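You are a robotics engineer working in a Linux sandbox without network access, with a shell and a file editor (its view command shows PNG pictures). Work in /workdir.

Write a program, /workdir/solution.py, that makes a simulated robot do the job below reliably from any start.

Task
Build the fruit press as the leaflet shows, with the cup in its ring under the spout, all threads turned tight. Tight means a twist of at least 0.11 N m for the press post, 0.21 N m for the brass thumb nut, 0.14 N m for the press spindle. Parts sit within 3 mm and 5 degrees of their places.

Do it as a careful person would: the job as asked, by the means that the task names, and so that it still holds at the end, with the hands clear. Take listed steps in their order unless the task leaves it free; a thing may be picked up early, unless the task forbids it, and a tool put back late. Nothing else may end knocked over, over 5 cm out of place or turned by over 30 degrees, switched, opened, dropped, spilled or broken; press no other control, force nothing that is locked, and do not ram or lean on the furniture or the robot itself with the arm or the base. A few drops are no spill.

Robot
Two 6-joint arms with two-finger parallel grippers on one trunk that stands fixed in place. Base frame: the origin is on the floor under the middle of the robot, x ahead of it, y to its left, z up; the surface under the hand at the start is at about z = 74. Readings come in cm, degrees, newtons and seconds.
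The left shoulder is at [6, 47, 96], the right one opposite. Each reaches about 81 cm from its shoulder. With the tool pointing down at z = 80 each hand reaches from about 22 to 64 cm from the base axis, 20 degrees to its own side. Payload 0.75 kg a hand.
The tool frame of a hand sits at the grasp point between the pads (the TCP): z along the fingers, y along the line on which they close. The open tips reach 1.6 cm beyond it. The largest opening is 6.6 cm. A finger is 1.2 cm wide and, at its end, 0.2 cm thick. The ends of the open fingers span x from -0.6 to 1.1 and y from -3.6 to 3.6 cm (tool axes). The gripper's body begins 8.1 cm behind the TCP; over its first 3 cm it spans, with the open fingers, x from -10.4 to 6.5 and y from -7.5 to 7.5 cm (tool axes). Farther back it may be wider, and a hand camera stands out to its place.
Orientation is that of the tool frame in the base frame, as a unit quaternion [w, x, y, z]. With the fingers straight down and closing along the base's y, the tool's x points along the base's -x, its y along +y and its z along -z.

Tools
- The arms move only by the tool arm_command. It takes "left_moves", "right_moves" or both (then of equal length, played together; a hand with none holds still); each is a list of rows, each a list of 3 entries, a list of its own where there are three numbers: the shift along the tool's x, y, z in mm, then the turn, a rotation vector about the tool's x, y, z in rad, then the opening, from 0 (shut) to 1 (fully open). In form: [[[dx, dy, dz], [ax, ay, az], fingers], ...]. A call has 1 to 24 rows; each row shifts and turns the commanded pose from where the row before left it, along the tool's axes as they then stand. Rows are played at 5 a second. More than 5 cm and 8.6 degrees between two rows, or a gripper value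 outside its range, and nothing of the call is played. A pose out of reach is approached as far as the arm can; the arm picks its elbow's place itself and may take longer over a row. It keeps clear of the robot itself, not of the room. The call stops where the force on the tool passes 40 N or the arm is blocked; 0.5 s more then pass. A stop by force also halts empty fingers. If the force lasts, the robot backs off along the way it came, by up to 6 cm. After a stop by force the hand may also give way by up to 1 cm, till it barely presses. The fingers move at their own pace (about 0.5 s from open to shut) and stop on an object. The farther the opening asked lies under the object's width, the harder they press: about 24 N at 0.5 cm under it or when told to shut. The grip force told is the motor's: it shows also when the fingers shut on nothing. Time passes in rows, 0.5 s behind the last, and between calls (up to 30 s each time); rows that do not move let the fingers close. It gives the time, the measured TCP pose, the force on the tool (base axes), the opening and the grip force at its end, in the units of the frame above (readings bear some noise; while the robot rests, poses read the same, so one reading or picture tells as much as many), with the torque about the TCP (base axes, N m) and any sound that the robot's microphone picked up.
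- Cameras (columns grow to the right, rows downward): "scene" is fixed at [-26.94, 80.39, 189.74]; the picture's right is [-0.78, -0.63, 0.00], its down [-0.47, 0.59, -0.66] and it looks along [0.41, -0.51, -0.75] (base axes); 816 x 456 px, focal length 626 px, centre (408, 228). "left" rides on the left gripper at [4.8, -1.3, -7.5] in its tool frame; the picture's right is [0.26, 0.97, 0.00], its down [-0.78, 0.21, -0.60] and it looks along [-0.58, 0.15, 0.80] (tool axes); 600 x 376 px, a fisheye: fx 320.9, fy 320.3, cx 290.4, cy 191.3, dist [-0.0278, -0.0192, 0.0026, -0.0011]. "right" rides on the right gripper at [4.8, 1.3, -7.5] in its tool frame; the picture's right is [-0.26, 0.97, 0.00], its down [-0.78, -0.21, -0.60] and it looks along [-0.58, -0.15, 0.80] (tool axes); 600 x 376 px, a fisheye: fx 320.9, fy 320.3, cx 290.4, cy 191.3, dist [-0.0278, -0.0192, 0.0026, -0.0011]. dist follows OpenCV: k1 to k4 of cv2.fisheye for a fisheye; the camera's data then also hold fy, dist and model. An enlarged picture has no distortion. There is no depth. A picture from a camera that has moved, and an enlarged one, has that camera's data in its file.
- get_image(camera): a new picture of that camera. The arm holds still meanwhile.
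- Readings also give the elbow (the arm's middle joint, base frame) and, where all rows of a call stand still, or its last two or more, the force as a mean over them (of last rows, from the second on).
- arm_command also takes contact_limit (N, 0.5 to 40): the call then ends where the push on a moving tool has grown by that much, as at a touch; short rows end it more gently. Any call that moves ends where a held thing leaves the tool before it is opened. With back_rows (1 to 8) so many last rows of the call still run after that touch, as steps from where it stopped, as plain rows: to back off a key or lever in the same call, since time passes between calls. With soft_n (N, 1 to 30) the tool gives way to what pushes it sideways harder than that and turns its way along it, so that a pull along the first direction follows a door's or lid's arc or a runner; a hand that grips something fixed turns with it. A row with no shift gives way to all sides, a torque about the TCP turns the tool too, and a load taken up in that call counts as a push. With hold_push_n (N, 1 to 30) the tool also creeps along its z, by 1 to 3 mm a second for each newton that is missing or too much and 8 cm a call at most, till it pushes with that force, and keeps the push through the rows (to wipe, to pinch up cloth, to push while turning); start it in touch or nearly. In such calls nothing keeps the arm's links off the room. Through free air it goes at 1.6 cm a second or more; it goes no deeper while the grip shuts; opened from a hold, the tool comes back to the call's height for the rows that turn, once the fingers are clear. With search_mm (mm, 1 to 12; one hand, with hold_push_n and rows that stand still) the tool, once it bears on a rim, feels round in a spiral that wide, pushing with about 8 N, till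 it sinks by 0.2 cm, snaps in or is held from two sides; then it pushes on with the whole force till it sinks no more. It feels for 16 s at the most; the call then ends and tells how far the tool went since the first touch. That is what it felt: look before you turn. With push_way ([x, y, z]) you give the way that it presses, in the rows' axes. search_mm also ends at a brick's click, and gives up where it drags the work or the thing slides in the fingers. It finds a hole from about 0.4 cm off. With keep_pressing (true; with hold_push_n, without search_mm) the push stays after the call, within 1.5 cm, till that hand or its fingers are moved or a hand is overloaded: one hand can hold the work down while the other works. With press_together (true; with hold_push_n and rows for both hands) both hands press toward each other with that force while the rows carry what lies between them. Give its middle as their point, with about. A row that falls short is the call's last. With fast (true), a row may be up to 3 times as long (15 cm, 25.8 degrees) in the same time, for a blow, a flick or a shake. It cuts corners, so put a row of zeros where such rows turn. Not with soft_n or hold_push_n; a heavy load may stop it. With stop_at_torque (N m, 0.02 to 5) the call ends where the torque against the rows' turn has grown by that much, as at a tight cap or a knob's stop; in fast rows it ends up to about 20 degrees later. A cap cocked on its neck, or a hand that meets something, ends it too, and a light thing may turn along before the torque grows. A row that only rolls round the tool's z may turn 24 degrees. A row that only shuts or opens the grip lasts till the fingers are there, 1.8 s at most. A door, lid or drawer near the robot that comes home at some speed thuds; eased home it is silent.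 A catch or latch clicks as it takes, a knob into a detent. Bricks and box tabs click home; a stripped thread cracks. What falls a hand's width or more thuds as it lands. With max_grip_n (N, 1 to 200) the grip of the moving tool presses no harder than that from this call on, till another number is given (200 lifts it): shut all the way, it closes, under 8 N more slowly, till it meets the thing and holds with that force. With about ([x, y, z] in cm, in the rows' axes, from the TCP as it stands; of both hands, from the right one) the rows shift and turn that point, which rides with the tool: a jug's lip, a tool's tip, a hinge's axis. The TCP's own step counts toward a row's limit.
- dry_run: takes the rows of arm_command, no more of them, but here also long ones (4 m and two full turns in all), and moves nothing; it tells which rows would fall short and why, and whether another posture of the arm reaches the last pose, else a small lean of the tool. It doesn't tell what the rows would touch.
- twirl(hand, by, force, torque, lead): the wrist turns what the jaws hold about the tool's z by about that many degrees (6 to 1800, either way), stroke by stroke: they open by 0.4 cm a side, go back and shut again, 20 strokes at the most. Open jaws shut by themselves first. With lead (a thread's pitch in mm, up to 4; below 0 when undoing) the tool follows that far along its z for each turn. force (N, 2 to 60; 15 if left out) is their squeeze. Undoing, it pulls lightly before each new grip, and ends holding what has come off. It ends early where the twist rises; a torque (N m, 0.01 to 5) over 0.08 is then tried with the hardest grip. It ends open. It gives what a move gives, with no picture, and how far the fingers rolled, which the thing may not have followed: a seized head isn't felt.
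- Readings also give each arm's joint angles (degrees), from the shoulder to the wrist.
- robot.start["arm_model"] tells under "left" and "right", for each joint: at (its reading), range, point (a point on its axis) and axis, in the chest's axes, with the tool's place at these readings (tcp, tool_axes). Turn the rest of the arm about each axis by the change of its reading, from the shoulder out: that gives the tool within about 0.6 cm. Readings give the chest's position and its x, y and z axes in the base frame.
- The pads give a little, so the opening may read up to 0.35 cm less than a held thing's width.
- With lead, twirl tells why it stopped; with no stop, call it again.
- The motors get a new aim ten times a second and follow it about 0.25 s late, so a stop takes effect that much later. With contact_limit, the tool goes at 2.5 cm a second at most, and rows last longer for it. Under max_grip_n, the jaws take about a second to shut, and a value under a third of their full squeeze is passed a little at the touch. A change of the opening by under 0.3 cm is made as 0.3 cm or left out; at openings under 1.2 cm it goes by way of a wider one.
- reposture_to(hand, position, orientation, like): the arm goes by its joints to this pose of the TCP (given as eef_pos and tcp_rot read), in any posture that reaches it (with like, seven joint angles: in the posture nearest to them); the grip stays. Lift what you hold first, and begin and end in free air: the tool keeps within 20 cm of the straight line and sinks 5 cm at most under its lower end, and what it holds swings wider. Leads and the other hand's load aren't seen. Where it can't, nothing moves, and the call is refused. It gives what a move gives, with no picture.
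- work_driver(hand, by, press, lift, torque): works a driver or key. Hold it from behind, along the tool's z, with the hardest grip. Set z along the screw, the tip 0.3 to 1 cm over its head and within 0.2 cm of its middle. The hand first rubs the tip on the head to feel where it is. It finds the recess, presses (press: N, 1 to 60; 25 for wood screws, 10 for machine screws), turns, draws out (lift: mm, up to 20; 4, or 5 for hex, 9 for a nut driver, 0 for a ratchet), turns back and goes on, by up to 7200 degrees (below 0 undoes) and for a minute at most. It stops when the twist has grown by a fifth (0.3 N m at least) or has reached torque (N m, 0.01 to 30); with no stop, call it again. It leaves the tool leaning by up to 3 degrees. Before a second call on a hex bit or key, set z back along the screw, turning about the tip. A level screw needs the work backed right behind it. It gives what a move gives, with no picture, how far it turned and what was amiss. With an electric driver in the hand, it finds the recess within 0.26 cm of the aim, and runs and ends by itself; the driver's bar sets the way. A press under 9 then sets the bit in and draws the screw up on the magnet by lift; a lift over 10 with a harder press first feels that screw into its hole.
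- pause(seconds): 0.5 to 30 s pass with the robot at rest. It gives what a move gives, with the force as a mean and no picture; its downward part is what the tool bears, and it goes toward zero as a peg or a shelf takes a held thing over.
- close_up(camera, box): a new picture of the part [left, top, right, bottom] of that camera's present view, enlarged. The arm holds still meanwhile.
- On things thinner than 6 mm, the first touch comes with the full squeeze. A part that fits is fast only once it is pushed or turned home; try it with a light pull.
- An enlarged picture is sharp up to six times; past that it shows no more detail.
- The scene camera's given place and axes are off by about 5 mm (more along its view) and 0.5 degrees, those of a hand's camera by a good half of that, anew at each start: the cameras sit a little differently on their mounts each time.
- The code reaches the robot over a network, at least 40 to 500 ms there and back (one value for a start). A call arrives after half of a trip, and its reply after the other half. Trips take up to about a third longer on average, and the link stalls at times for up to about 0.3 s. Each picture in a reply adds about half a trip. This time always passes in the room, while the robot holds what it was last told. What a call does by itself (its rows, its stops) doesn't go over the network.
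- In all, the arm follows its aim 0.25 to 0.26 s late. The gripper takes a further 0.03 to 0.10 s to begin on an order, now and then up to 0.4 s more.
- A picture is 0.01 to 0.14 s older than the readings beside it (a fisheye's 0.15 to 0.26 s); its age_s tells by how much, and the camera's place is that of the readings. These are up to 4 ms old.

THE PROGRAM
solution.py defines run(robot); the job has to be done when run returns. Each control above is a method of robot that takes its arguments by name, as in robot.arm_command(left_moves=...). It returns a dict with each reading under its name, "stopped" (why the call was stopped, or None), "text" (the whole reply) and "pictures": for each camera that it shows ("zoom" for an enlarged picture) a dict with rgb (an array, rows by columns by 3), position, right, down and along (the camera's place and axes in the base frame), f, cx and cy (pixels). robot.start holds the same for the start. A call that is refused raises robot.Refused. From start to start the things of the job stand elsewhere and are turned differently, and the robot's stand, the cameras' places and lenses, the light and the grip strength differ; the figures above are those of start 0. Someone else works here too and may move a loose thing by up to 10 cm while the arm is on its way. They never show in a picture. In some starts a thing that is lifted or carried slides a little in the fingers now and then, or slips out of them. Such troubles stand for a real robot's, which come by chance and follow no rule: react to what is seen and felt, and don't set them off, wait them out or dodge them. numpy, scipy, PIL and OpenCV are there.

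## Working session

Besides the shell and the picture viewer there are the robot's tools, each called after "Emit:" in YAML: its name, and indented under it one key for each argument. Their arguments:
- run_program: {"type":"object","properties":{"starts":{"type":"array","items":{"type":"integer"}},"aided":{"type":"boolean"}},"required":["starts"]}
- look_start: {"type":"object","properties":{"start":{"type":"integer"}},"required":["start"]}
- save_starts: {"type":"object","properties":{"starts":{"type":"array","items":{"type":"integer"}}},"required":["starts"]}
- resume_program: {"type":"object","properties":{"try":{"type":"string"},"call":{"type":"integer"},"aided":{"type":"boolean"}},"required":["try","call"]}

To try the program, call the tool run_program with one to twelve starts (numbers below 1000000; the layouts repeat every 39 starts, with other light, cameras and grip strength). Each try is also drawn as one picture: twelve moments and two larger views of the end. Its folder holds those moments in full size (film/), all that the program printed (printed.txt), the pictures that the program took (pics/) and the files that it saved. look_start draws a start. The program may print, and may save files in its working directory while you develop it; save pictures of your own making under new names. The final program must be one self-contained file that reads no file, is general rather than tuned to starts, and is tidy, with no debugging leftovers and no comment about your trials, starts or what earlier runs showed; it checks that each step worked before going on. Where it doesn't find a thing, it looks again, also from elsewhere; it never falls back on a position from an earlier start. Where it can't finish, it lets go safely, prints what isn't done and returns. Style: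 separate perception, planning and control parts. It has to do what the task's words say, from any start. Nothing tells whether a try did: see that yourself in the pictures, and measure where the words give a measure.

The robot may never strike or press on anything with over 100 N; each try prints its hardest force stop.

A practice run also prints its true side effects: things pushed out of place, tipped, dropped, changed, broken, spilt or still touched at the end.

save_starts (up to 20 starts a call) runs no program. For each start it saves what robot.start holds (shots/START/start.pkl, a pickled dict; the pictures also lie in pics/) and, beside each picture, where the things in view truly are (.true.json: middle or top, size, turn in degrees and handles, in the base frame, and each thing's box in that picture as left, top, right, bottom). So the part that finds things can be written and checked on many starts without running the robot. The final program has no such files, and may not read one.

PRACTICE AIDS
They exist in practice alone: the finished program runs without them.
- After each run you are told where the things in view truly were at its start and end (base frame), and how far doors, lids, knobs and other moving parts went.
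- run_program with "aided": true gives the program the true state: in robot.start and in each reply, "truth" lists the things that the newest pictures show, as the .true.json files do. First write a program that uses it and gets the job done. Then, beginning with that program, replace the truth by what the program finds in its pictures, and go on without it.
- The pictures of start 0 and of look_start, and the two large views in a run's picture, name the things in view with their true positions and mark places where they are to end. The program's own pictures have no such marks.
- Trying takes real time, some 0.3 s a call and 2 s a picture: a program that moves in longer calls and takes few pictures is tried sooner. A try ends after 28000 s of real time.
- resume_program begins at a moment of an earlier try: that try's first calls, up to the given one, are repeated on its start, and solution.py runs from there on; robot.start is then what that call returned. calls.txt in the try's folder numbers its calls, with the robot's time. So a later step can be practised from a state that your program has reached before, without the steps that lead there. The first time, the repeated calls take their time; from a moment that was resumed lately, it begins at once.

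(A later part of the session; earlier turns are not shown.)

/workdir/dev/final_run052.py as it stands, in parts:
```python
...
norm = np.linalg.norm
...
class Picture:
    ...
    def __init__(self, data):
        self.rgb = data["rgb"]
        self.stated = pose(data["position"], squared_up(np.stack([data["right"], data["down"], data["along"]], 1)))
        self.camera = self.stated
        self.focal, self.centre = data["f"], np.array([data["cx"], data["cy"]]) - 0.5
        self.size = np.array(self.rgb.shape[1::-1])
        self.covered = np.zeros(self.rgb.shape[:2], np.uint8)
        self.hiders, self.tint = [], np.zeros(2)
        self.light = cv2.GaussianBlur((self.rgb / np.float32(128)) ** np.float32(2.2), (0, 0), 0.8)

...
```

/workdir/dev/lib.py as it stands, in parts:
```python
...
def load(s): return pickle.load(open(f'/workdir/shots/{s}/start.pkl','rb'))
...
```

Emit:
run_program:
  starts: [353,358,363,365,370,373,374,375,381,382,385,389]

```text
start 353: the program ran to its end; ended at 2344 s after 1084 calls; force stops 0; side effects: none; picture: runs/052_start353/film.png
truly, at the start (base frame, cm): oak stave middle [41.9, 44.4, 79.7], turned -83.0 degrees; oak stave middle [42.4, 40.2, 79.7], turned -83.0 degrees; oak stave middle [43.0, 36.1, 79.7], turned -83.0 degrees; oak stave middle [43.5, 31.9, 79.7], turned -83.0 degrees; oak stave middle [44.0, 27.7, 79.7], turned -83.0 degrees; oak stave middle [47.5, 45.1, 79.7], turned -83.0 degrees; oak stave middle [48.0, 40.9, 79.7], turned -83.0 degrees; oak stave middle [48.5, 36.8, 79.7], turned -83.0 degrees; oak stave middle [49.0, 32.6, 79.7], turned -83.0 degrees; oak stave middle [49.5, 28.4, 79.7], turned -83.0 degrees; basket hoop middle [51.6, -19.8, 74.8], turned 2.0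 degrees; pressing ram middle [30.0, 25.2, 79.6], turned 8.0 degrees; press yoke middle [30.9, -23.2, 75.0], turned -90.0 degrees; enamel juice cup middle [61.0, 39.1, 75.7], turned -21.0 degrees; press post middle [38.2, -16.1, 83.7], turned -91.0 degrees; brass thumb nut middle [38.1, -21.0, 77.5], turned -91.0 degrees
truly, at the end (base frame, cm): oak stave middle [42.5, 0.2, 84.6], turned -126.0 degrees; oak stave middle [49.5, 0.2, 84.6], turned 126.0 degrees; oak stave middle [51.6, 3.2, 84.6], turned 162.0 degrees; oak stave middle [51.7, 6.8, 84.6], turned -162.0 degrees; oak stave middle [49.5, 9.7, 84.6], turned -126.0 degrees; oak stave middle [46.0, 10.9, 84.6], turned 90.0 degrees; oak stave middle [42.6, 9.8, 84.6], turned 126.0 degrees; oak stave middle [40.4, 6.9, 84.6], turned 162.0 degrees; oak stave middle [40.4, 3.1, 84.6], turned -162.0 degrees; oak stave middle [46.0, -0.9, 84.6], turned -90.0 degrees; basket hoop middle [46.0, 5.0, 88.9], turned 0.0 degrees; pressing ram middle [46.1, 4.9, 85.3], turned 119.0 degrees; press yoke middle [46.1, 5.1, 93.2], turned 90.0 degrees; enamel juice cup middle [33.7, 4.9, 76.9], turned -101.0 degrees; press post middle [46.0, 15.8, 87.9], turned -150.0 degrees; brass thumb nut middle [46.0, 15.8, 94.6], turned -27.0 degrees

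start 358: the program ran to its end; ended at 2277 s after 1157 calls; force stops 0; side effects: none; picture: runs/052_start358/film.png
truly, at the start (base frame, cm): oak stave middle [38.5, 37.2, 79.7], turned -77.0 degrees; oak stave middle [39.4, 33.2, 79.7], turned -77.0 degrees; oak stave middle [40.4, 29.1, 79.7], turned -77.0 degrees; oak stave middle [41.3, 25.0, 79.7], turned -77.0 degrees; oak stave middle [42.3, 20.9, 79.7], turned -77.0 degrees; oak stave middle [43.9, 38.5, 79.7], turned -77.0 degrees; oak stave middle [44.9, 34.4, 79.7], turned -77.0 degrees; oak stave middle [45.8, 30.3, 79.7], turned -77.0 degrees; oak stave middle [46.8, 26.2, 79.7], turned -77.0 degrees; oak stave middle [47.8, 22.2, 79.7], turned -77.0 degrees; basket hoop middle [48.9, -23.2, 74.8], turned 61.0 degrees; pressing ram middle [27.0, 22.3, 79.6], turned -93.0 degrees; press yoke middle [25.0, -27.5, 75.0], turned -88.0 degrees; enamel juice cup middle [29.9, 45.4, 75.7], turned -17.0 degrees; press post middle [33.3, -17.2, 83.7], turned -93.0 degrees; brass thumb nut middle [33.0, -22.1, 77.5], turned -93.0 degrees
truly, at the end (base frame, cm): oak stave middle [41.0, -5.9, 84.6], turned -90.0 degrees; oak stave middle [44.5, -4.8, 84.6], turned -54.0 degrees; oak stave middle [46.6, -1.8, 84.6], turned -18.0 degrees; oak stave middle [46.7, 1.8, 84.6], turned 18.0 degrees; oak stave middle [44.5, 4.8, 84.6], turned -126.0 degrees; oak stave middle [41.0, 5.9, 84.6], turned -90.0 degrees; oak stave middle [37.5, 4.8, 84.6], turned -54.0 degrees; oak stave middle [35.4, 1.8, 84.6], turned -18.0 degrees; oak stave middle [35.4, -1.9, 84.6], turned -162.0 degrees; oak stave middle [37.6, -4.8, 84.6], turned -126.0 degrees; basket hoop middle [40.9, 0.1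, 88.9], turned 180.0 degrees; pressing ram middle [41.2, 0.0, 85.3], turned 147.0 degrees; press yoke middle [40.9, 0.1, 93.2], turned -90.0 degrees; enamel juice cup middle [28.7, 0.0, 76.9], turned 93.0 degrees; press post middle [41.0, 10.8, 87.9], turned -132.0 degrees; brass thumb nut middle [41.0, 10.8, 94.6], turned -50.0 degrees
Again: the nut 1 has to be found again: it is not seen in its place.
Again: the spindle has left the fingers.

start 363: the program ran to its end; ended at 2177 s after 1083 calls; force stops 0; side effects: none; picture: runs/052_start363/film.png
truly, at the start (base frame, cm): oak stave middle [50.9, 46.6, 79.7], turned -74.0 degrees; oak stave middle [52.0, 42.6, 79.7], turned -74.0 degrees; oak stave middle [53.2, 38.6, 79.7], turned -74.0 degrees; oak stave middle [54.4, 34.5, 79.7], turned -74.0 degrees; oak stave middle [55.6, 30.5, 79.7], turned -74.0 degrees; oak stave middle [56.2, 48.2, 79.7], turned -74.0 degrees; oak stave middle [57.4, 44.2, 79.7], turned -74.0 degrees; oak stave middle [58.6, 40.1, 79.7], turned -74.0 degrees; oak stave middle [59.8, 36.1, 79.7], turned -74.0 degrees; oak stave middle [60.9, 32.1, 79.7], turned -74.0 degrees; basket hoop middle [51.0, -20.3, 74.8], turned -16.0 degrees; pressing ram middle [37.9, 35.0, 79.6], turned -8.0 degrees; press yoke middle [26.8, -27.6, 75.0], turned 91.0 degrees; enamel juice cup middle [36.7, 53.7, 75.7], turned 80.0 degrees; press post middle [35.0, -8.9, 83.7], turned -88.0 degrees; brass thumb nut middle [35.1, -13.8, 77.5], turned -88.0 degrees
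truly, at the end (base frame, cm): oak stave middle [51.6, 8.2, 84.6], turned -18.0 degrees; oak stave middle [46.0, 4.1, 84.6], turned 90.0 degrees; oak stave middle [49.5, 5.2, 84.6], turned -54.0 degrees; oak stave middle [51.7, 11.8, 84.6], turned 18.0 degrees; oak stave middle [49.5, 14.8, 84.6], turned 54.0 degrees; oak stave middle [46.0, 15.9, 84.6], turned 90.0 degrees; oak stave middle [42.5, 14.7, 84.6], turned 126.0 degrees; oak stave middle [40.4, 11.8, 84.6], turned -18.0 degrees; oak stave middle [40.3, 8.2, 84.6], turned 18.0 degrees; oak stave middle [42.5, 5.2, 84.6], turned -126.0 degrees; basket hoop middle [46.0, 10.0, 88.9], turned -1.0 degrees; pressing ram middle [46.2, 9.9, 85.3], turned 13.0 degrees; press yoke middle [46.0, 10.1, 93.2], turned 90.0 degrees; enamel juice cup middle [33.7, 10.0, 76.9], turned -170.0 degrees; press post middle [46.0, 20.8, 87.9], turned -20.0 degrees; brass thumb nut middle [46.0, 20.8, 94.6], turned -24.0 degrees

start 365: the program ran to its end; ended at 3011 s after 1267 calls; force stops 0; side effects: none; picture: runs/052_start365/film.png
truly, at the start (base frame, cm): oak stave middle [60.4, 40.8, 79.7], turned -92.0 degrees; oak stave middle [60.2, 36.6, 79.7], turned -92.0 degrees; oak stave middle [60.0, 32.4, 79.7], turned -92.0 degrees; oak stave middle [59.9, 28.2, 79.7], turned -92.0 degrees; oak stave middle [59.7, 24.0, 79.7], turned -92.0 degrees; oak stave middle [66.0, 40.6, 79.7], turned -92.0 degrees; oak stave middle [65.8, 36.4, 79.7], turned -92.0 degrees; oak stave middle [65.6, 32.2, 79.7], turned -92.0 degrees; oak stave middle [65.5, 28.0, 79.7], turned -92.0 degrees; oak stave middle [65.3, 23.8, 79.7], turned -92.0 degrees; basket hoop middle [67.2, -31.6, 74.8], turned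 1.0 degrees; pressing ram middle [54.8, 54.3, 79.6], turned 178.0 degrees; press yoke middle [40.4, -24.5, 75.0], turned 87.0 degrees; enamel juice cup middle [46.6, 43.8, 75.7], turned -125.0 degrees; press post middle [51.7, -13.9, 83.7], turned -92.0 degrees; brass thumb nut middle [51.5, -18.8, 77.5], turned -92.0 degrees
truly, at the end (base frame, cm):

start 370: the program ran to its end; ended at 2376 s after 1181 calls; force stops 0; side effects: none; picture: runs/052_start370/film.png
truly, at the start (base frame, cm): oak stave middle [57.6, 30.8, 79.7], turned -89.0 degrees; oak stave middle [57.7, 26.6, 79.7], turned -89.0 degrees; oak stave middle [57.8, 22.4, 79.7], turned -89.0 degrees; oak stave middle [57.9, 18.2, 79.7], turned -89.0 degrees; oak stave middle [58.0, 14.0, 79.7], turned -89.0 degrees; oak stave middle [63.2, 31.0, 79.7], turned -89.0 degrees; oak stave middle [63.3, 26.8, 79.7], turned -89.0 degrees; oak stave middle [63.4, 22.6, 79.7], turned -89.0 degrees; oak stave middle [63.5, 18.4, 79.7], turned -89.0 degrees; oak stave middle [63.6, 14.2, 79.7], turned -89.0 degrees; basket hoop middle [60.6, -27.3, 74.8], turned 92.0 degrees; pressing ram middle [36.5, 21.5, 79.6], turned -88.0 degrees; press yoke middle [34.5, -48.9, 75.0], turned 77.0 degrees; enamel juice cup middle [39.4, 39.0, 75.7], turned -65.0 degrees; press post middle [44.2, -24.4, 83.7], turned -89.0 degrees; brass thumb nut middle [44.2, -29.3, 77.5], turned -89.0 degrees
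truly, at the end (base frame, cm): oak stave middle [51.0, -10.9, 84.6], turned 90.0 degrees; oak stave middle [54.5, -9.8, 84.6], turned 126.0 degrees; oak stave middle [56.6, -3.2, 84.6], turned -162.0 degrees; oak stave middle [47.5, -0.2, 84.6], turned -54.0 degrees; oak stave middle [51.0, 0.9, 84.6], turned -90.0 degrees; oak stave middle [45.4, -3.2, 84.6], turned 162.0 degrees; oak stave middle [45.4, -6.9, 84.6], turned -162.0 degrees; oak stave middle [47.5, -9.8, 84.6], turned -126.0 degrees; basket hoop middle [50.9, -5.0, 88.9], turned -180.0 degrees; pressing ram middle [50.9, -5.1, 85.3], turned -179.0 degrees; press yoke middle [51.0, -4.9, 93.2], turned 90.0 degrees; enamel juice cup middle [38.8, -5.0, 76.9], turned -25.0 degrees; press post middle [51.0, 5.8, 87.9], turned -3.0 degrees; brass thumb nut middle [51.0, -15.8, 94.6], turned 104.0 degrees; press post middle [51.0, -15.8, 87.9], turned 78.0 degrees; brass thumb nut middle [51.0, 5.8, 94.6], turned 63.0 degrees
Again: the ram has to be found again: the fingers missed it.

start 373: the program ran to its end; ended at 2788 s after 1223 calls; force stops 0; side effects: none; picture: runs/052_start373/film.png
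truly, at the start (base frame, cm): oak stave middle [63.8, 33.8, 79.7], turned -113.0 degrees; oak stave middle [62.2, 29.9, 79.7], turned -113.0 degrees; oak stave middle [60.6, 26.1, 79.7], turned -113.0 degrees; oak stave middle [59.0, 22.2, 79.7], turned -113.0 degrees; oak stave middle [57.4, 18.3, 79.7], turned -113.0 degrees; oak stave middle [69.0, 31.7, 79.7], turned -113.0 degrees; oak stave middle [67.4, 27.8, 79.7], turned -113.0 degrees; oak stave middle [65.8, 23.9, 79.7], turned -113.0 degrees; oak stave middle [64.2, 20.0, 79.7], turned -113.0 degrees; oak stave middle [62.6, 16.2, 79.7], turned -113.0 degrees; basket hoop middle [66.7, -32.7, 74.8], turned 22.0 degrees; pressing ram middle [44.4, 17.0, 79.6], turned -34.0 degrees; press yoke middle [42.6, -38.2, 75.0], turned -90.0 degrees; enamel juice cup middle [47.8, 33.7, 75.7], turned 170.0 degrees; press post middle [49.3, -28.5, 83.7], turned -86.0 degrees; brass thumb nut middle [49.7, -33.3, 77.5], turned -86.0 degrees
truly, at the end (base frame, cm): oak stave middle [52.6, -9.8, 84.6], turned -126.0 degrees; oak stave middle [61.6, -3.1, 84.6], turned -162.0 degrees; oak stave middle [56.0, 0.9, 84.6], turned -90.0 degrees; oak stave middle [52.5, -0.2, 84.6], turned -54.0 degrees; oak stave middle [50.4, -3.2, 84.6], turned -18.0 degrees; oak stave middle [50.4, -6.9, 84.6], turned -162.0 degrees; basket hoop middle [55.8, -4.9, 88.9], turned 1.0 degrees; pressing ram middle [56.1, -5.0, 85.3], turned -103.0 degrees; press yoke middle [56.1, -4.9, 93.2], turned 90.0 degrees; enamel juice cup middle [43.9, -4.9, 76.9], turned 90.0 degrees; press post middle [56.0, 5.8, 87.9], turned -100.0 degrees; brass thumb nut middle [56.0, 5.8, 94.6], turned 7.0 degrees; brass thumb nut middle [56.0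, -15.8, 94.6], turned -92.0 degrees; press spindle middle [56.1, -4.9, 95.5], turned -61.0 degrees

start 374: the program ran to its end; ended at 2640 s after 1096 calls; force stops 0; side effects: none; picture: runs/052_start374/film.png
truly, at the start (base frame, cm): oak stave middle [53.6, 41.9, 79.7], turned -99.0 degrees; oak stave middle [52.9, 37.8, 79.7], turned -99.0 degrees; oak stave middle [52.3, 33.7, 79.7], turned -99.0 degrees; oak stave middle [51.6, 29.5, 79.7], turned -99.0 degrees; oak stave middle [50.9, 25.4, 79.7], turned -99.0 degrees; oak stave middle [59.1, 41.0, 79.7], turned -99.0 degrees; oak stave middle [58.5, 36.9, 79.7], turned -99.0 degrees; oak stave middle [57.8, 32.8, 79.7], turned -99.0 degrees; oak stave middle [57.1, 28.6, 79.7], turned -99.0 degrees; oak stave middle [56.5, 24.5, 79.7], turned -99.0 degrees; basket hoop middle [56.4, -28.3, 74.8], turned -36.0 degrees; pressing ram middle [37.7, 30.0, 79.6], turned -80.0 degrees; press yoke middle [30.6, -24.9, 75.0], turned -89.0 degrees; enamel juice cup middle [36.4, 42.1, 75.7], turned -166.0 degrees; press post middle [38.3, -14.4, 83.7], turned -88.0 degrees; brass thumb nut middle [38.5, -19.3, 77.5], turned -88.0 degrees
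truly, at the end (base frame, cm): oak stave middle [40.4, 3.2, 84.6], turned -162.0 degrees; oak stave middle [42.5, 0.3, 84.6], turned -126.0 degrees; oak stave middle [49.5, 0.2, 84.6], turned 125.0 degrees; oak stave middle [51.6, 6.8, 84.6], turned -162.0 degrees; oak stave middle [49.5, 9.7, 84.6], turned -126.0 degrees; oak stave middle [46.0, 10.9, 84.6], turned 90.0 degrees; oak stave middle [42.6, 9.8, 84.6], turned 126.0 degrees; oak stave middle [40.4, 6.9, 84.6], turned 162.0 degrees; oak stave middle [46.0, -0.9, 84.6], turned -90.0 degrees; oak stave middle [51.6, 3.2, 84.6], turned 162.0 degrees; basket hoop middle [46.0, 5.1, 88.9], turned 0.0 degrees; pressing ram middle [45.9, 5.0, 85.3], turned 130.0 degrees; press yoke middle [45.9, 5.1, 93.2], turned -90.0 degrees; enamel juice cup middle [33.8, 5.0, 76.9], turned 104.0 degrees; press post middle [46.0, 15.8, 87.9], turned -141.0 degrees; brass thumb nut middle [46.0, -5.8, 94.6], turned 30.0 degrees

start 375: the program ran to its end; ended at 2713 s after 1184 calls; force stops 0; side effects: none; picture: runs/052_start375/film.png
truly, at the start (base frame, cm): oak stave middle [54.7, 49.5, 79.7], turned -84.0 degrees; oak stave middle [55.1, 45.3, 79.7], turned -84.0 degrees; oak stave middle [55.5, 41.2, 79.7], turned -84.0 degrees; oak stave middle [55.9, 37.0, 79.7], turned -84.0 degrees; oak stave middle [56.3, 32.8, 79.7], turned -84.0 degrees; oak stave middle [60.2, 50.1, 79.7], turned -84.0 degrees; oak stave middle [60.6, 45.9, 79.7], turned -84.0 degrees; oak stave middle [61.1, 41.7, 79.7], turned -84.0 degrees; oak stave middle [61.5, 37.5, 79.7], turned -84.0 degrees; oak stave middle [61.9, 33.4, 79.7], turned -84.0 degrees; basket hoop middle [61.7, -16.0, 74.8],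 turned 0.0 degrees; pressing ram middle [44.4, 34.6, 79.6], turned -97.0 degrees; press yoke middle [37.7, -23.3, 75.0], turned -90.0 degrees; enamel juice cup middle [77.0, 33.4, 75.7], turned -178.0 degrees; press post middle [47.6, -10.2, 83.7], turned -88.0 degrees; brass thumb nut middle [47.7, -15.1, 77.5], turned -88.0 degrees
truly, at the end (base frame, cm): oak stave middle [50.4, 8.2, 84.6], turned 19.0 degrees; oak stave middle [59.5, 5.2, 84.6], turned 126.0 degrees; oak stave middle [61.6, 8.2, 84.6], turned 162.0 degrees; oak stave middle [52.5, 5.2, 84.6], turned -126.0 degrees; oak stave middle [59.5, 14.8, 84.6], turned -126.0 degrees; oak stave middle [56.0, 15.9, 84.6], turned -90.0 degrees; oak stave middle [52.5, 14.8, 84.6], turned -54.0 degrees; oak stave middle [50.4, 11.8, 84.6], turned 162.0 degrees; oak stave middle [56.0, 4.1, 84.6], turned -90.0 degrees; oak stave middle [61.6, 11.8, 84.6], turned -162.0 degrees; basket hoop middle [56.1, 10.1, 88.9], turned -180.0 degrees; pressing ram middle [56.1, 9.9, 85.3], turned -26.0 degrees; press yoke middle [56.0, 10.0, 93.2], turned -90.0 degrees; enamel juice cup middle [43.8, 10.0, 76.9], turned -148.0 degrees; press post middle [56.0, 20.8, 87.9], turned -135.0 degrees; brass thumb nut middle [56.0, 20.8, 94.6], turned 80.0 degrees
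Again: the hoop has to be found again: it is no longer where it was.

start 381: the program ran to its end; ended at 2595 s after 1096 calls; force stops 0; side effects: none; picture: runs/052_start381/film.png
truly, at the start (base frame, cm): oak stave middle [49.2, 50.6, 79.7], turned -85.0 degrees; oak stave middle [49.6, 46.4, 79.7], turned -85.0 degrees; oak stave middle [49.9, 42.3, 79.7], turned -85.0 degrees; oak stave middle [50.3, 38.1, 79.7], turned -85.0 degrees; oak stave middle [50.6, 33.9, 79.7], turned -85.0 degrees; oak stave middle [54.8, 51.1, 79.7], turned -85.0 degrees; oak stave middle [55.2, 46.9, 79.7], turned -85.0 degrees; oak stave middle [55.5, 42.7, 79.7], turned -85.0 degrees; oak stave middle [55.9, 38.5, 79.7], turned -85.0 degrees; oak stave middle [56.2, 34.3, 79.7], turned -85.0 degrees; basket hoop middle [60.5, -11.2, 74.8], turned -11.0 degrees; pressing ram middle [37.7, 52.3, 79.6], turned 31.0 degrees; press yoke middle [37.4, -23.0, 75.0], turned 101.0 degrees; enamel juice cup middle [67.0, 54.4, 75.7], turned -10.0 degrees; press post middle [46.6, -9.7, 83.7], turned -89.0 degrees; brass thumb nut middle [46.7, -14.6, 77.5], turned -89.0 degrees
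truly, at the end (base frame, cm): oak stave middle [47.6, 10.2, 84.6], turned -126.0 degrees; oak stave middle [51.0, 9.1, 84.6], turned 90.0 degrees; oak stave middle [56.6, 13.2, 84.6], turned 162.0 degrees; oak stave middle [56.7, 16.8, 84.6], turned -162.0 degrees; oak stave middle [54.5, 19.8, 84.6], turned -127.0 degrees; oak stave middle [51.0, 20.9, 84.6], turned 90.0 degrees; oak stave middle [47.5, 19.7, 84.6], turned 126.0 degrees; oak stave middle [45.4, 16.8, 84.6], turned 162.0 degrees; oak stave middle [45.4, 13.1, 84.6], turned -162.0 degrees; oak stave middle [54.5, 10.2, 84.6], turned -53.0 degrees; basket hoop middle [51.1, 15.0, 88.9], turned 179.0 degrees; pressing ram middle [51.1, 15.0, 85.3], turned -118.0 degrees; press yoke middle [50.9, 15.0, 93.2], turned -90.0 degrees; enamel juice cup middle [38.7, 14.9, 76.9], turned 1.0 degrees; press post middle [51.0, 25.8, 87.9], turned 174.0 degrees; brass thumb nut middle [51.0, 25.8, 94.6], turned -45.0 degrees
Again: the hoop has to be found again: it is no longer where it was.
Again: the hoop does not sit in its place.

start 382: the program ran to its end; ended at 2545 s after 1222 calls; force stops 0; side effects: none; picture: runs/052_start382/film.png
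truly, at the start (base frame, cm): oak stave middle [61.6, 49.6, 79.7], turned -111.0 degrees; oak stave middle [60.1, 45.7, 79.7], turned -111.0 degrees; oak stave middle [58.6, 41.8, 79.7], turned -111.0 degrees; oak stave middle [57.1, 37.8, 79.7], turned -111.0 degrees; oak stave middle [55.6, 33.9, 79.7], turned -111.0 degrees; oak stave middle [66.9, 47.6, 79.7], turned -111.0 degrees; oak stave middle [65.4, 43.7, 79.7], turned -111.0 degrees; oak stave middle [63.9, 39.8, 79.7], turned -111.0 degrees; oak stave middle [62.4, 35.8, 79.7], turned -111.0 degrees; oak stave middle [60.9, 31.9, 79.7], turned -111.0 degrees; basket hoop middle [68.5, -18.4, 74.8], turned -14.0 degrees; pressing ram middle [43.2, 36.1, 79.6], turned 177.0 degrees; press yoke middle [40.5, -17.5, 75.0], turned -90.0 degrees; enamel juice cup middle [43.0, 51.5, 75.7], turned -13.0 degrees; press post middle [48.5, -9.5, 83.7], turned -90.0 degrees; brass thumb nut middle [48.5, -14.4, 77.5], turned -90.0 degrees
truly, at the end (base frame, cm): oak stave middle [56.0, 4.1, 84.6], turned -90.0 degrees; oak stave middle [61.6, 11.8, 84.6], turned -162.0 degrees; oak stave middle [59.5, 5.2, 84.6], turned 126.0 degrees; oak stave middle [61.6, 8.2, 84.6], turned 162.0 degrees; oak stave middle [59.5, 14.8, 84.6], turned -126.0 degrees; oak stave middle [56.0, 15.9, 84.6], turned -90.0 degrees; oak stave middle [52.6, 14.8, 84.6], turned -54.0 degrees; oak stave middle [50.4, 11.9, 84.6], turned 162.0 degrees; oak stave middle [50.4, 8.1, 84.6], turned -162.0 degrees; oak stave middle [52.5, 5.2, 84.6], turned -126.0 degrees; basket hoop middle [55.9, 10.0, 88.9], turned 179.0 degrees; pressing ram middle [56.2, 10.0, 85.3], turned -104.0 degrees; press yoke middle [56.0, 10.0, 93.2],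 turned 90.0 degrees; enamel juice cup middle [43.8, 9.9, 76.9], turned -93.0 degrees; press post middle [56.0, 20.8, 87.9], turned -146.0 degrees; brass thumb nut middle [56.0, 20.8, 94.6], turned -49.0 degrees

start 385: the program ran to its end; ended at 2370 s after 1122 calls; force stops 0; side effects: none; picture: runs/052_start385/film.png
truly, at the start (base frame, cm): oak stave middle [39.5, 52.5, 79.7], turned -92.0 degrees; oak stave middle [39.4, 48.3, 79.7], turned -92.0 degrees; oak stave middle [39.3, 44.1, 79.7], turned -92.0 degrees; oak stave middle [39.2, 39.9, 79.7], turned -92.0 degrees; oak stave middle [39.1, 35.7, 79.7], turned -92.0 degrees; oak stave middle [45.1, 52.3, 79.7], turned -92.0 degrees; oak stave middle [45.0, 48.1, 79.7], turned -92.0 degrees; oak stave middle [44.9, 43.9, 79.7], turned -92.0 degrees; oak stave middle [44.8, 39.7, 79.7], turned -92.0 degrees; oak stave middle [44.7, 35.5, 79.7], turned -92.0 degrees; basket hoop middle [51.4, -10.1, 74.8], turned 174.0 degrees; pressing ram middle [27.9, 40.1, 79.6], turned -108.0 degrees; press yoke middle [24.8, -15.2, 75.0], turned -84.0 degrees; enamel juice cup middle [39.2, 63.3, 75.7], turned 60.0 degrees; press post middle [33.4, -6.0, 83.7], turned -91.0 degrees; brass thumb nut middle [33.4, -10.9, 77.5], turned -91.0 degrees
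truly, at the end (base frame, cm): oak stave middle [41.0, 9.1, 84.6], turned -90.0 degrees; oak stave middle [44.5, 10.2, 84.6], turned -54.0 degrees; oak stave middle [46.6, 13.2, 84.6], turned -18.0 degrees; oak stave middle [46.6, 16.8, 84.6], turned 18.0 degrees; oak stave middle [44.4, 19.8, 84.6], turned -126.0 degrees; oak stave middle [41.0, 20.9, 84.6], turned 90.0 degrees; oak stave middle [37.6, 19.8, 84.6], turned 126.0 degrees; oak stave middle [35.4, 16.8, 84.6], turned 162.0 degrees; oak stave middle [35.4, 13.1, 84.6], turned -162.0 degrees; oak stave middle [37.6, 10.2, 84.6], turned -126.0 degrees; basket hoop middle [40.8, 15.0, 88.9], turned 179.0 degrees; pressing ram middle [41.1, 15.0, 85.3], turned -105.0 degrees; press yoke middle [41.0, 15.0, 93.2], turned -90.0 degrees; enamel juice cup middle [28.7, 14.9, 76.9], turned 174.0 degrees; press post middle [41.0, 25.8, 87.9], turned -160.0 degrees; brass thumb nut middle [41.0, 25.8, 94.6], turned -28.0 degrees
Again: the spindle has left the fingers.

start 389: the program ran to its end; ended at 2464 s after 1139 calls; force stops 0; side effects: none; picture: runs/052_start389/film.png
truly, at the start (base frame, cm): oak stave middle [54.9, 55.0, 79.7], turned -93.0 degrees; oak stave middle [54.7, 50.8, 79.7], turned -93.0 degrees; oak stave middle [54.5, 46.6, 79.7], turned -93.0 degrees; oak stave middle [54.3, 42.4, 79.7], turned -93.0 degrees; oak stave middle [54.1, 38.2, 79.7], turned -93.0 degrees; oak stave middle [60.5, 54.7, 79.7], turned -93.0 degrees; oak stave middle [60.3, 50.5, 79.7], turned -93.0 degrees; oak stave middle [60.1, 46.3, 79.7], turned -93.0 degrees; oak stave middle [59.9, 42.1, 79.7], turned -93.0 degrees; oak stave middle [59.6, 38.0, 79.7], turned -93.0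 degrees; basket hoop middle [65.1, -12.9, 74.8], turned -24.0 degrees; pressing ram middle [42.8, 36.3, 79.6], turned 170.0 degrees; press yoke middle [39.2, -15.0, 75.0], turned 92.0 degrees; enamel juice cup middle [73.0, 20.5, 75.7], turned -40.0 degrees; press post middle [47.7, -4.2, 83.7], turned -91.0 degrees; brass thumb nut middle [47.7, -9.1, 77.5], turned -91.0 degrees
truly, at the end (base frame, cm): oak stave middle [61.6, 16.8, 84.6], turned -162.0 degrees; oak stave middle [56.0, 9.1, 84.6], turned -90.0 degrees; oak stave middle [59.4, 10.2, 84.6], turned 126.0 degrees; oak stave middle [61.6, 13.2, 84.6], turned -18.0 degrees; oak stave middle [59.5, 19.8, 84.6], turned -126.0 degrees; oak stave middle [56.0, 20.9, 84.6], turned -90.0 degrees; oak stave middle [52.5, 19.8, 84.6], turned 126.0 degrees; oak stave middle [50.4, 16.8, 84.6], turned -18.0 degrees; oak stave middle [50.4, 13.2, 84.6], turned -162.0 degrees; oak stave middle [52.6, 10.2, 84.6], turned -126.0 degrees; basket hoop middle [55.9, 15.0, 88.9], turned 0.0 degrees; pressing ram middle [56.1, 15.0, 85.3], turned 20.0 degrees; press yoke middle [56.0, 15.1, 93.2], turned 90.0 degrees; enamel juice cup middle [43.8, 14.8, 76.9], turned 0.0 degrees; press post middle [56.0, 25.8, 87.9], turned -176.0 degrees; brass thumb nut middle [56.0, 25.8, 94.6], turned -45.0 degrees
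Again: the way is out of the left arm's reach.
Again: the cup does not sit in its place.
```

```bash
cd /workdir; for s in 353 358 363 365 370 373 374 375 381 382 385 389; do echo "== $s"; cat runs/052_start$s/printed.txt; done; ls runs/052_start365 runs/052_start365/film
```

```text
== 353
== 358
Again: the nut 1 has to be found again: it is not seen in its place.
Again: the spindle has left the fingers.
== 363
== 365
== 370
Again: the ram has to be found again: the fingers missed it.
== 373
== 374
== 375
Again: the hoop has to be found again: it is no longer where it was.
== 381
Again: the hoop has to be found again: it is no longer where it was.
Again: the hoop does not sit in its place.
== 382
== 385
Again: the spindle has left the fingers.
== 389
Again: the way is out of the left arm's reach.
Again: the cup does not sit in its place.
runs/052_start365:
calls.txt
film
film.png
pics
printed.txt
solution.py

runs/052_start365/film:
00_0s.png
01_54s.png
02_112s.png
03_285s.png
04_447s.png
05_694s.png
06_955s.png
07_1182s.png
08_1458s.png
09_1996s.png
10_2464s.png
11_3011s.png
```

View /workdir/runs/052_start365/film.png

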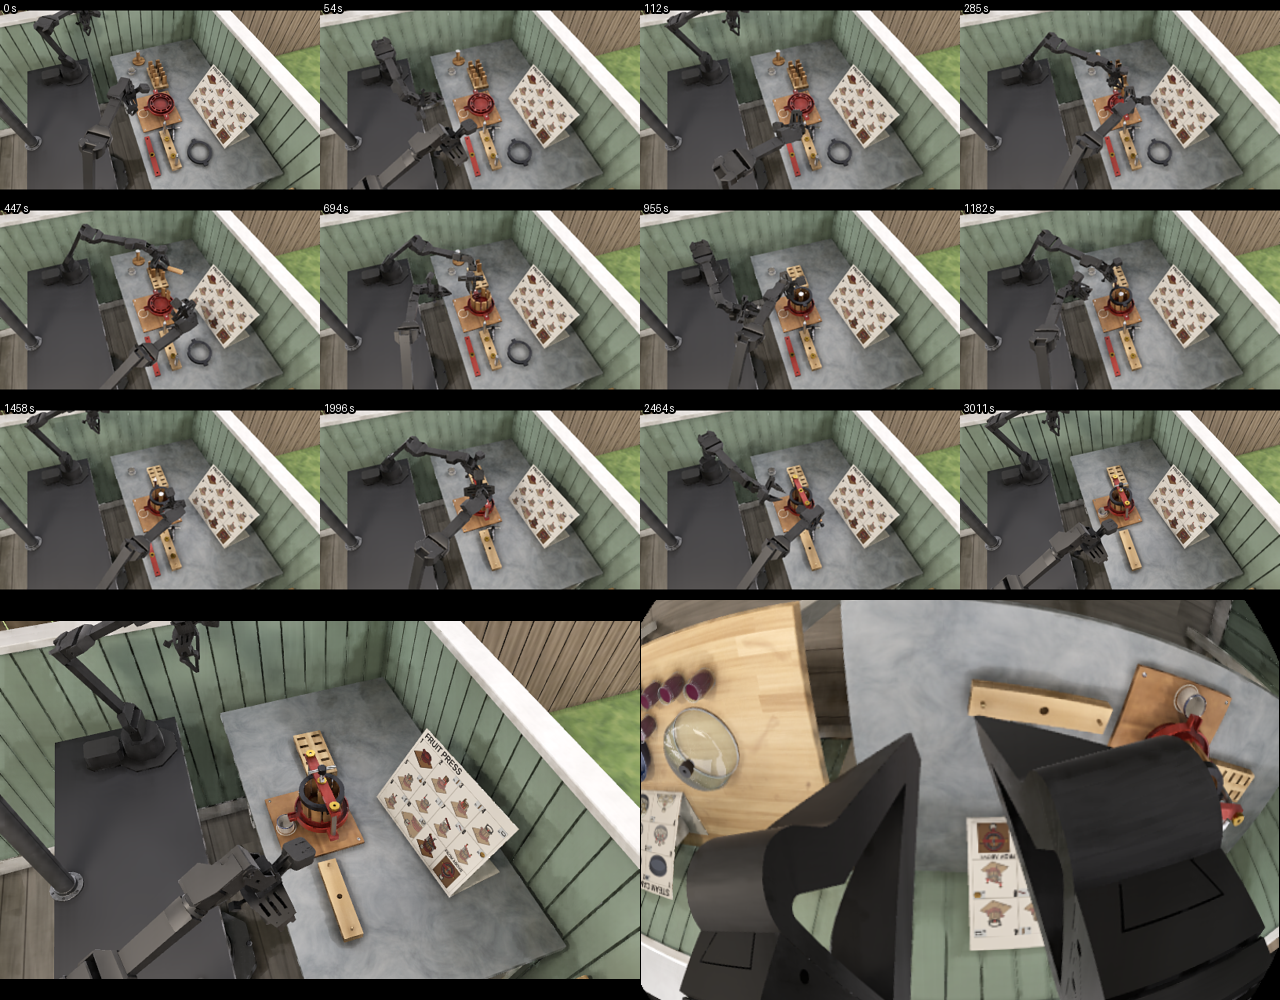

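```bash
cd /workdir; ls runs/052_start365/pics | tail -24; tail -12 runs/052_start365/calls.txt | cut -c1-200; python - <<'E'
import cv2,glob,numpy as np
for s in (353,365):
    f=sorted(glob.glob(f'runs/052_start{s}/film/*.png'))[-1]; print(f,cv2.imread(f).shape)
E
for s in 353 358 363 365 370 373 374 375 381 382 385 389; do echo $s $(ls runs/052_start$s/pics | grep png | tail -5); done
```

```text
820_zoom.json
820_zoom.png
884_zoom.json
884_zoom.png
885_zoom.json
885_zoom.png
940_zoom.json
940_zoom.png
941_zoom.json
941_zoom.png
943_zoom.json
943_zoom.png
952_zoom.json
952_zoom.png
953_zoom.json
953_zoom.png
961_zoom.json
961_zoom.png
962_zoom.json
962_zoom.png
967_zoom.json
967_zoom.png
968_zoom.json
968_zoom.png
1256 2986.7 s arm_command
1257 2988.6 s arm_command
1258 2990.3 s arm_command
1259 2992.2 s arm_command
1260 2994.0 s arm_command
1261 2994.5 s close_up
1262 2995.1 s close_up
1263 2999.7 s arm_command
1264 3003.8 s arm_command
1265 3004.8 s reposture_to
1266 3009.5 s arm_command
1267 3010.6 s reposture_to
runs/052_start353/film/11_2344s.png (400, 640, 3)
runs/052_start365/film/11_3011s.png (400, 640, 3)
353 956_zoom.png 971_zoom.png 972_zoom.png 989_zoom.png 990_zoom.png
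358 936_zoom.png 968_zoom.png 969_zoom.png 995_zoom.png 996_zoom.png
363 968_zoom.png 969_zoom.png 985_zoom.png 986_zoom.png 999_zoom.png
365 953_zoom.png 961_zoom.png 962_zoom.png 967_zoom.png 968_zoom.png
370 916_zoom.png 922_zoom.png 923_zoom.png 980_zoom.png 981_zoom.png
373 945_zoom.png 949_zoom.png 950_zoom.png 956_zoom.png 957_zoom.png
374 961_zoom.png 972_zoom.png 973_zoom.png 984_zoom.png 985_zoom.png
375 898_zoom.png 903_zoom.png 904_zoom.png 997_zoom.png 998_zoom.png
381 965_zoom.png 978_zoom.png 979_zoom.png 991_zoom.png 992_zoom.png
382 905_zoom.png 910_zoom.png 911_zoom.png 995_zoom.png 996_zoom.png
385 973_zoom.png 979_zoom.png 980_zoom.png 994_zoom.png 995_zoom.png
389 968_zoom.png 984_zoom.png 985_zoom.png 996_zoom.png 997_zoom.png
```

```bash
cd /workdir; python - <<'E'
import cv2,glob,numpy as np,os
S=(353,358,363,365,370,373,374,375,381,382,385,389)
def last(s,n):
    fs=sorted(glob.glob(f'runs/052_start{s}/pics/*.png'),key=lambda f:int(os.path.basename(f).split('_')[0]))
    return fs[-n:]
for s in S: print(s,[os.path.basename(f) for f in last(s,8)])
tiles=[]
for s in S:
    im=cv2.imread(f'runs/052_start{s}/film.png'); t=im[600:1000,0:640].copy()
    cv2.putText(t,str(s),(8,50),0,1,(0,255,255),2); tiles.append(t)
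cv2.imwrite('/tmp/ends_a.png',np.vstack([np.hstack(tiles[i:i+2]) for i in (0,2,4)]))
cv2.imwrite('/tmp/ends_b.png',np.vstack([np.hstack(tiles[i:i+2]) for i in (6,8,10)]))
E
```

```text
353 ['1103_zoom.png', '1123_zoom.png', '1124_zoom.png', '1127_zoom.png', '1135_zoom.png', '1136_zoom.png', '1143_zoom.png', '1144_zoom.png']
358 ['1159_zoom.png', '1193_zoom.png', '1194_zoom.png', '1197_zoom.png', '1207_zoom.png', '1208_zoom.png', '1216_zoom.png', '1217_zoom.png']
363 ['1099_zoom.png', '1119_zoom.png', '1120_zoom.png', '1123_zoom.png', '1134_zoom.png', '1135_zoom.png', '1143_zoom.png', '1144_zoom.png']
365 ['1288_zoom.png', '1312_zoom.png', '1313_zoom.png', '1315_zoom.png', '1323_zoom.png', '1324_zoom.png', '1332_zoom.png', '1333_zoom.png']
370 ['1180_zoom.png', '1217_zoom.png', '1218_zoom.png', '1221_zoom.png', '1232_zoom.png', '1233_zoom.png', '1241_zoom.png', '1242_zoom.png']
373 ['1243_zoom.png', '1268_zoom.png', '1269_zoom.png', '1272_zoom.png', '1280_zoom.png', '1281_zoom.png', '1289_zoom.png', '1290_zoom.png']
374 ['1100_zoom.png', '1131_zoom.png', '1132_zoom.png', '1134_zoom.png', '1143_zoom.png', '1144_zoom.png', '1157_zoom.png', '1158_zoom.png']
375 ['1187_zoom.png', '1223_zoom.png', '1224_zoom.png', '1226_zoom.png', '1235_zoom.png', '1236_zoom.png', '1244_zoom.png', '1245_zoom.png']
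381 ['1105_zoom.png', '1132_zoom.png', '1133_zoom.png', '1137_zoom.png', '1149_zoom.png', '1150_zoom.png', '1158_zoom.png', '1159_zoom.png']
382 ['1232_zoom.png', '1263_zoom.png', '1264_zoom.png', '1266_zoom.png', '1275_zoom.png', '1276_zoom.png', '1284_zoom.png', '1285_zoom.png']
385 ['1117_zoom.png', '1155_zoom.png', '1156_zoom.png', '1159_zoom.png', '1171_zoom.png', '1172_zoom.png', '1180_zoom.png', '1181_zoom.png']
389 ['1180_zoom.png', '1182_zoom.png', '1188_zoom.png', '1189_zoom.png', '1196_zoom.png', '1197_zoom.png', '1199_zoom.png', '1200_zoom.png']
```

View /tmp/ends_a.png

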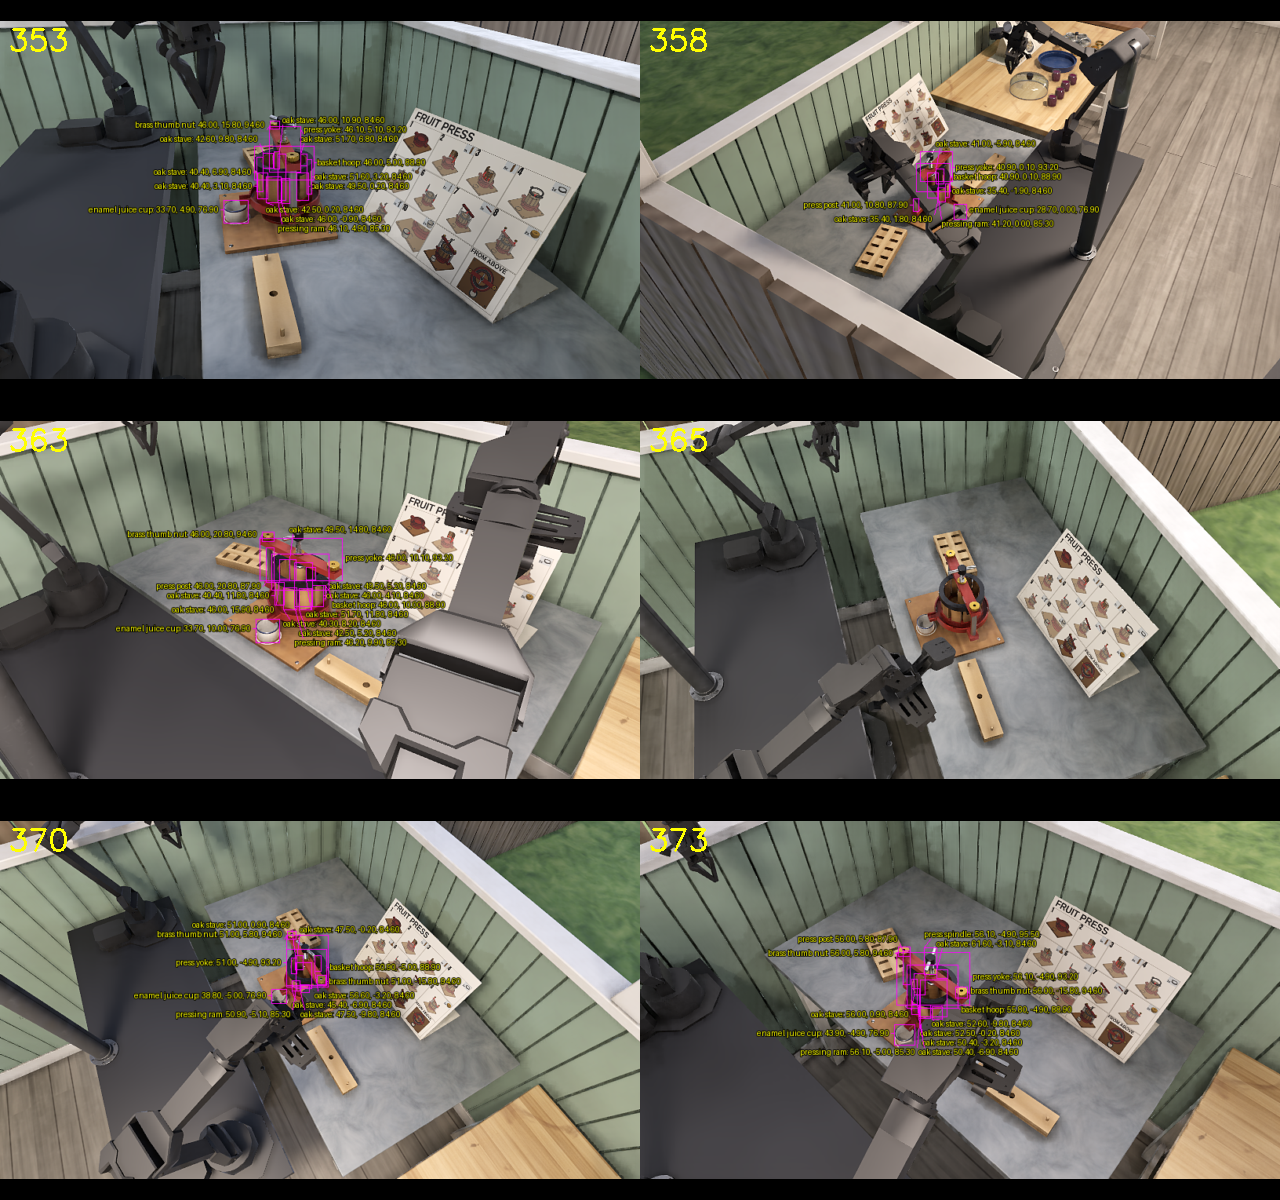

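View /tmp/ends_b.png

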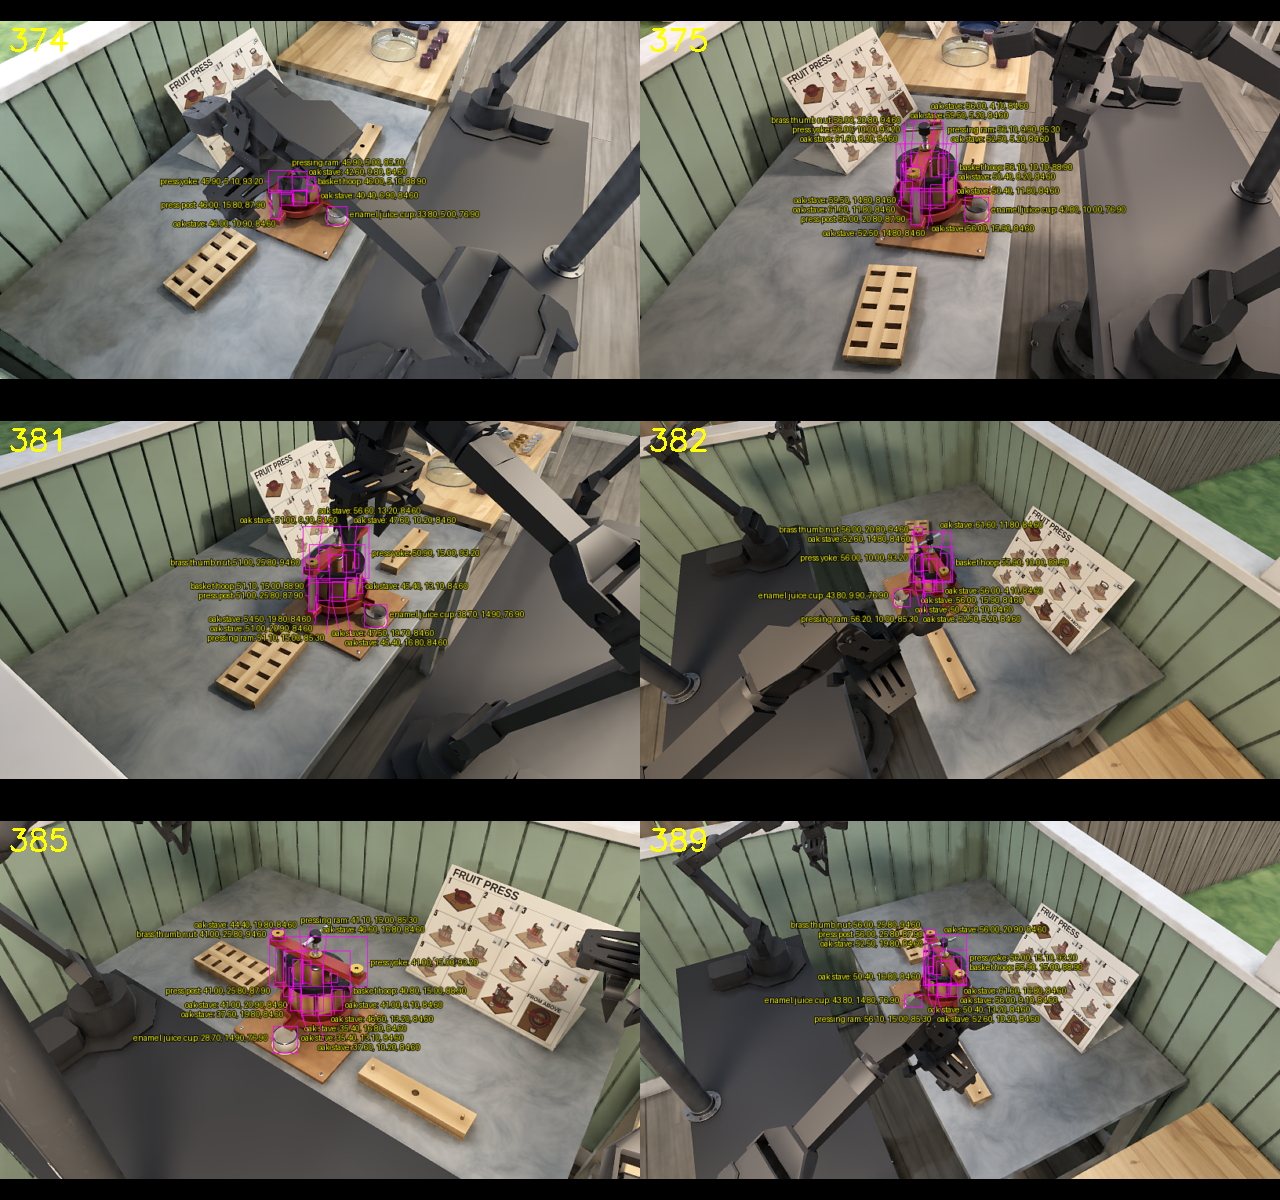

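```bash
cd /workdir; python - <<'E'
import cv2,glob,numpy as np,os,json
S=(353,358,363,365,370,373,374,375,381,382,385,389)
P=dict(zip(S,[(46,5),(41,0),(46,10),(56,5),(51,-5),(56,-5),(46,5),(56,10),(51,15),(56,10),(41,15),(56,15)]))
print(json.load(open('runs/052_start365/pics/1333_zoom.json')))
tiles=[]
for s in S:
    fs=sorted(glob.glob(f'runs/052_start{s}/pics/*_zoom.png'),key=lambda f:int(os.path.basename(f).split('_')[0]))
    pick=[]
    for f in fs[::-1]:
        j=json.load(open(f[:-3]+'json')); j=j.get('camera',j) if isinstance(j.get('camera'),dict) else j
        d=np.array([*P[s],97.])-j['position']; a=np.degrees(np.arccos(d@j['along']/np.linalg.norm(d)))
        if a<11 and np.linalg.norm(d)<50: pick.append(f)
        if len(pick)==2: break
    print(s,[os.path.basename(f) for f in pick])
    for f in (pick+pick)[:2]:
        im=cv2.imread(f); k=min(260/im.shape[1],260/im.shape[0]); im=cv2.resize(im,None,fx=k,fy=k,interpolation=cv2.INTER_AREA)
        t=np.zeros((260,260,3),np.uint8); t[:im.shape[0],:im.shape[1]]=im
        cv2.putText(t,f'{s} {os.path.basename(f)[:4]}',(4,18),0,.55,(0,255,255),2); tiles.append(t)
cv2.imwrite('/tmp/sp.png',np.vstack([np.hstack(tiles[i:i+6]) for i in range(0,24,6)]))
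t=[cv2.resize(cv2.imread(f'runs/052_start365/pics/{n}_zoom.png'),(500,400)) for n in (1332,1333)]
cv2.imwrite('/tmp/cup365.png',np.hstack(t))
E
```

```text
{'position': [33.56, -22.56, 91.94], 'right': [-0.5528, 0.4833, 0.6788], 'down': [0.5542, -0.3951, 0.7326], 'along': [0.6224, 0.7812, -0.0494], 'f': 994.8, 'cx': 419.8, 'cy': 810.9, 'age_s': 0.253}
353 ['956_zoom.png', '953_zoom.png']
358 ['893_zoom.png', '887_zoom.png']
363 ['928_zoom.png', '887_zoom.png']
365 ['1333_zoom.png', '1081_zoom.png']
370 ['1066_zoom.png', '1063_zoom.png']
373 ['1045_zoom.png', '1014_zoom.png']
374 ['687_zoom.png', '386_zoom.png']
375 ['1027_zoom.png', '998_zoom.png']
381 ['964_zoom.png', '431_zoom.png']
382 ['1049_zoom.png', '996_zoom.png']
385 ['979_zoom.png', '972_zoom.png']
389 ['523_zoom.png', '462_zoom.png']
```

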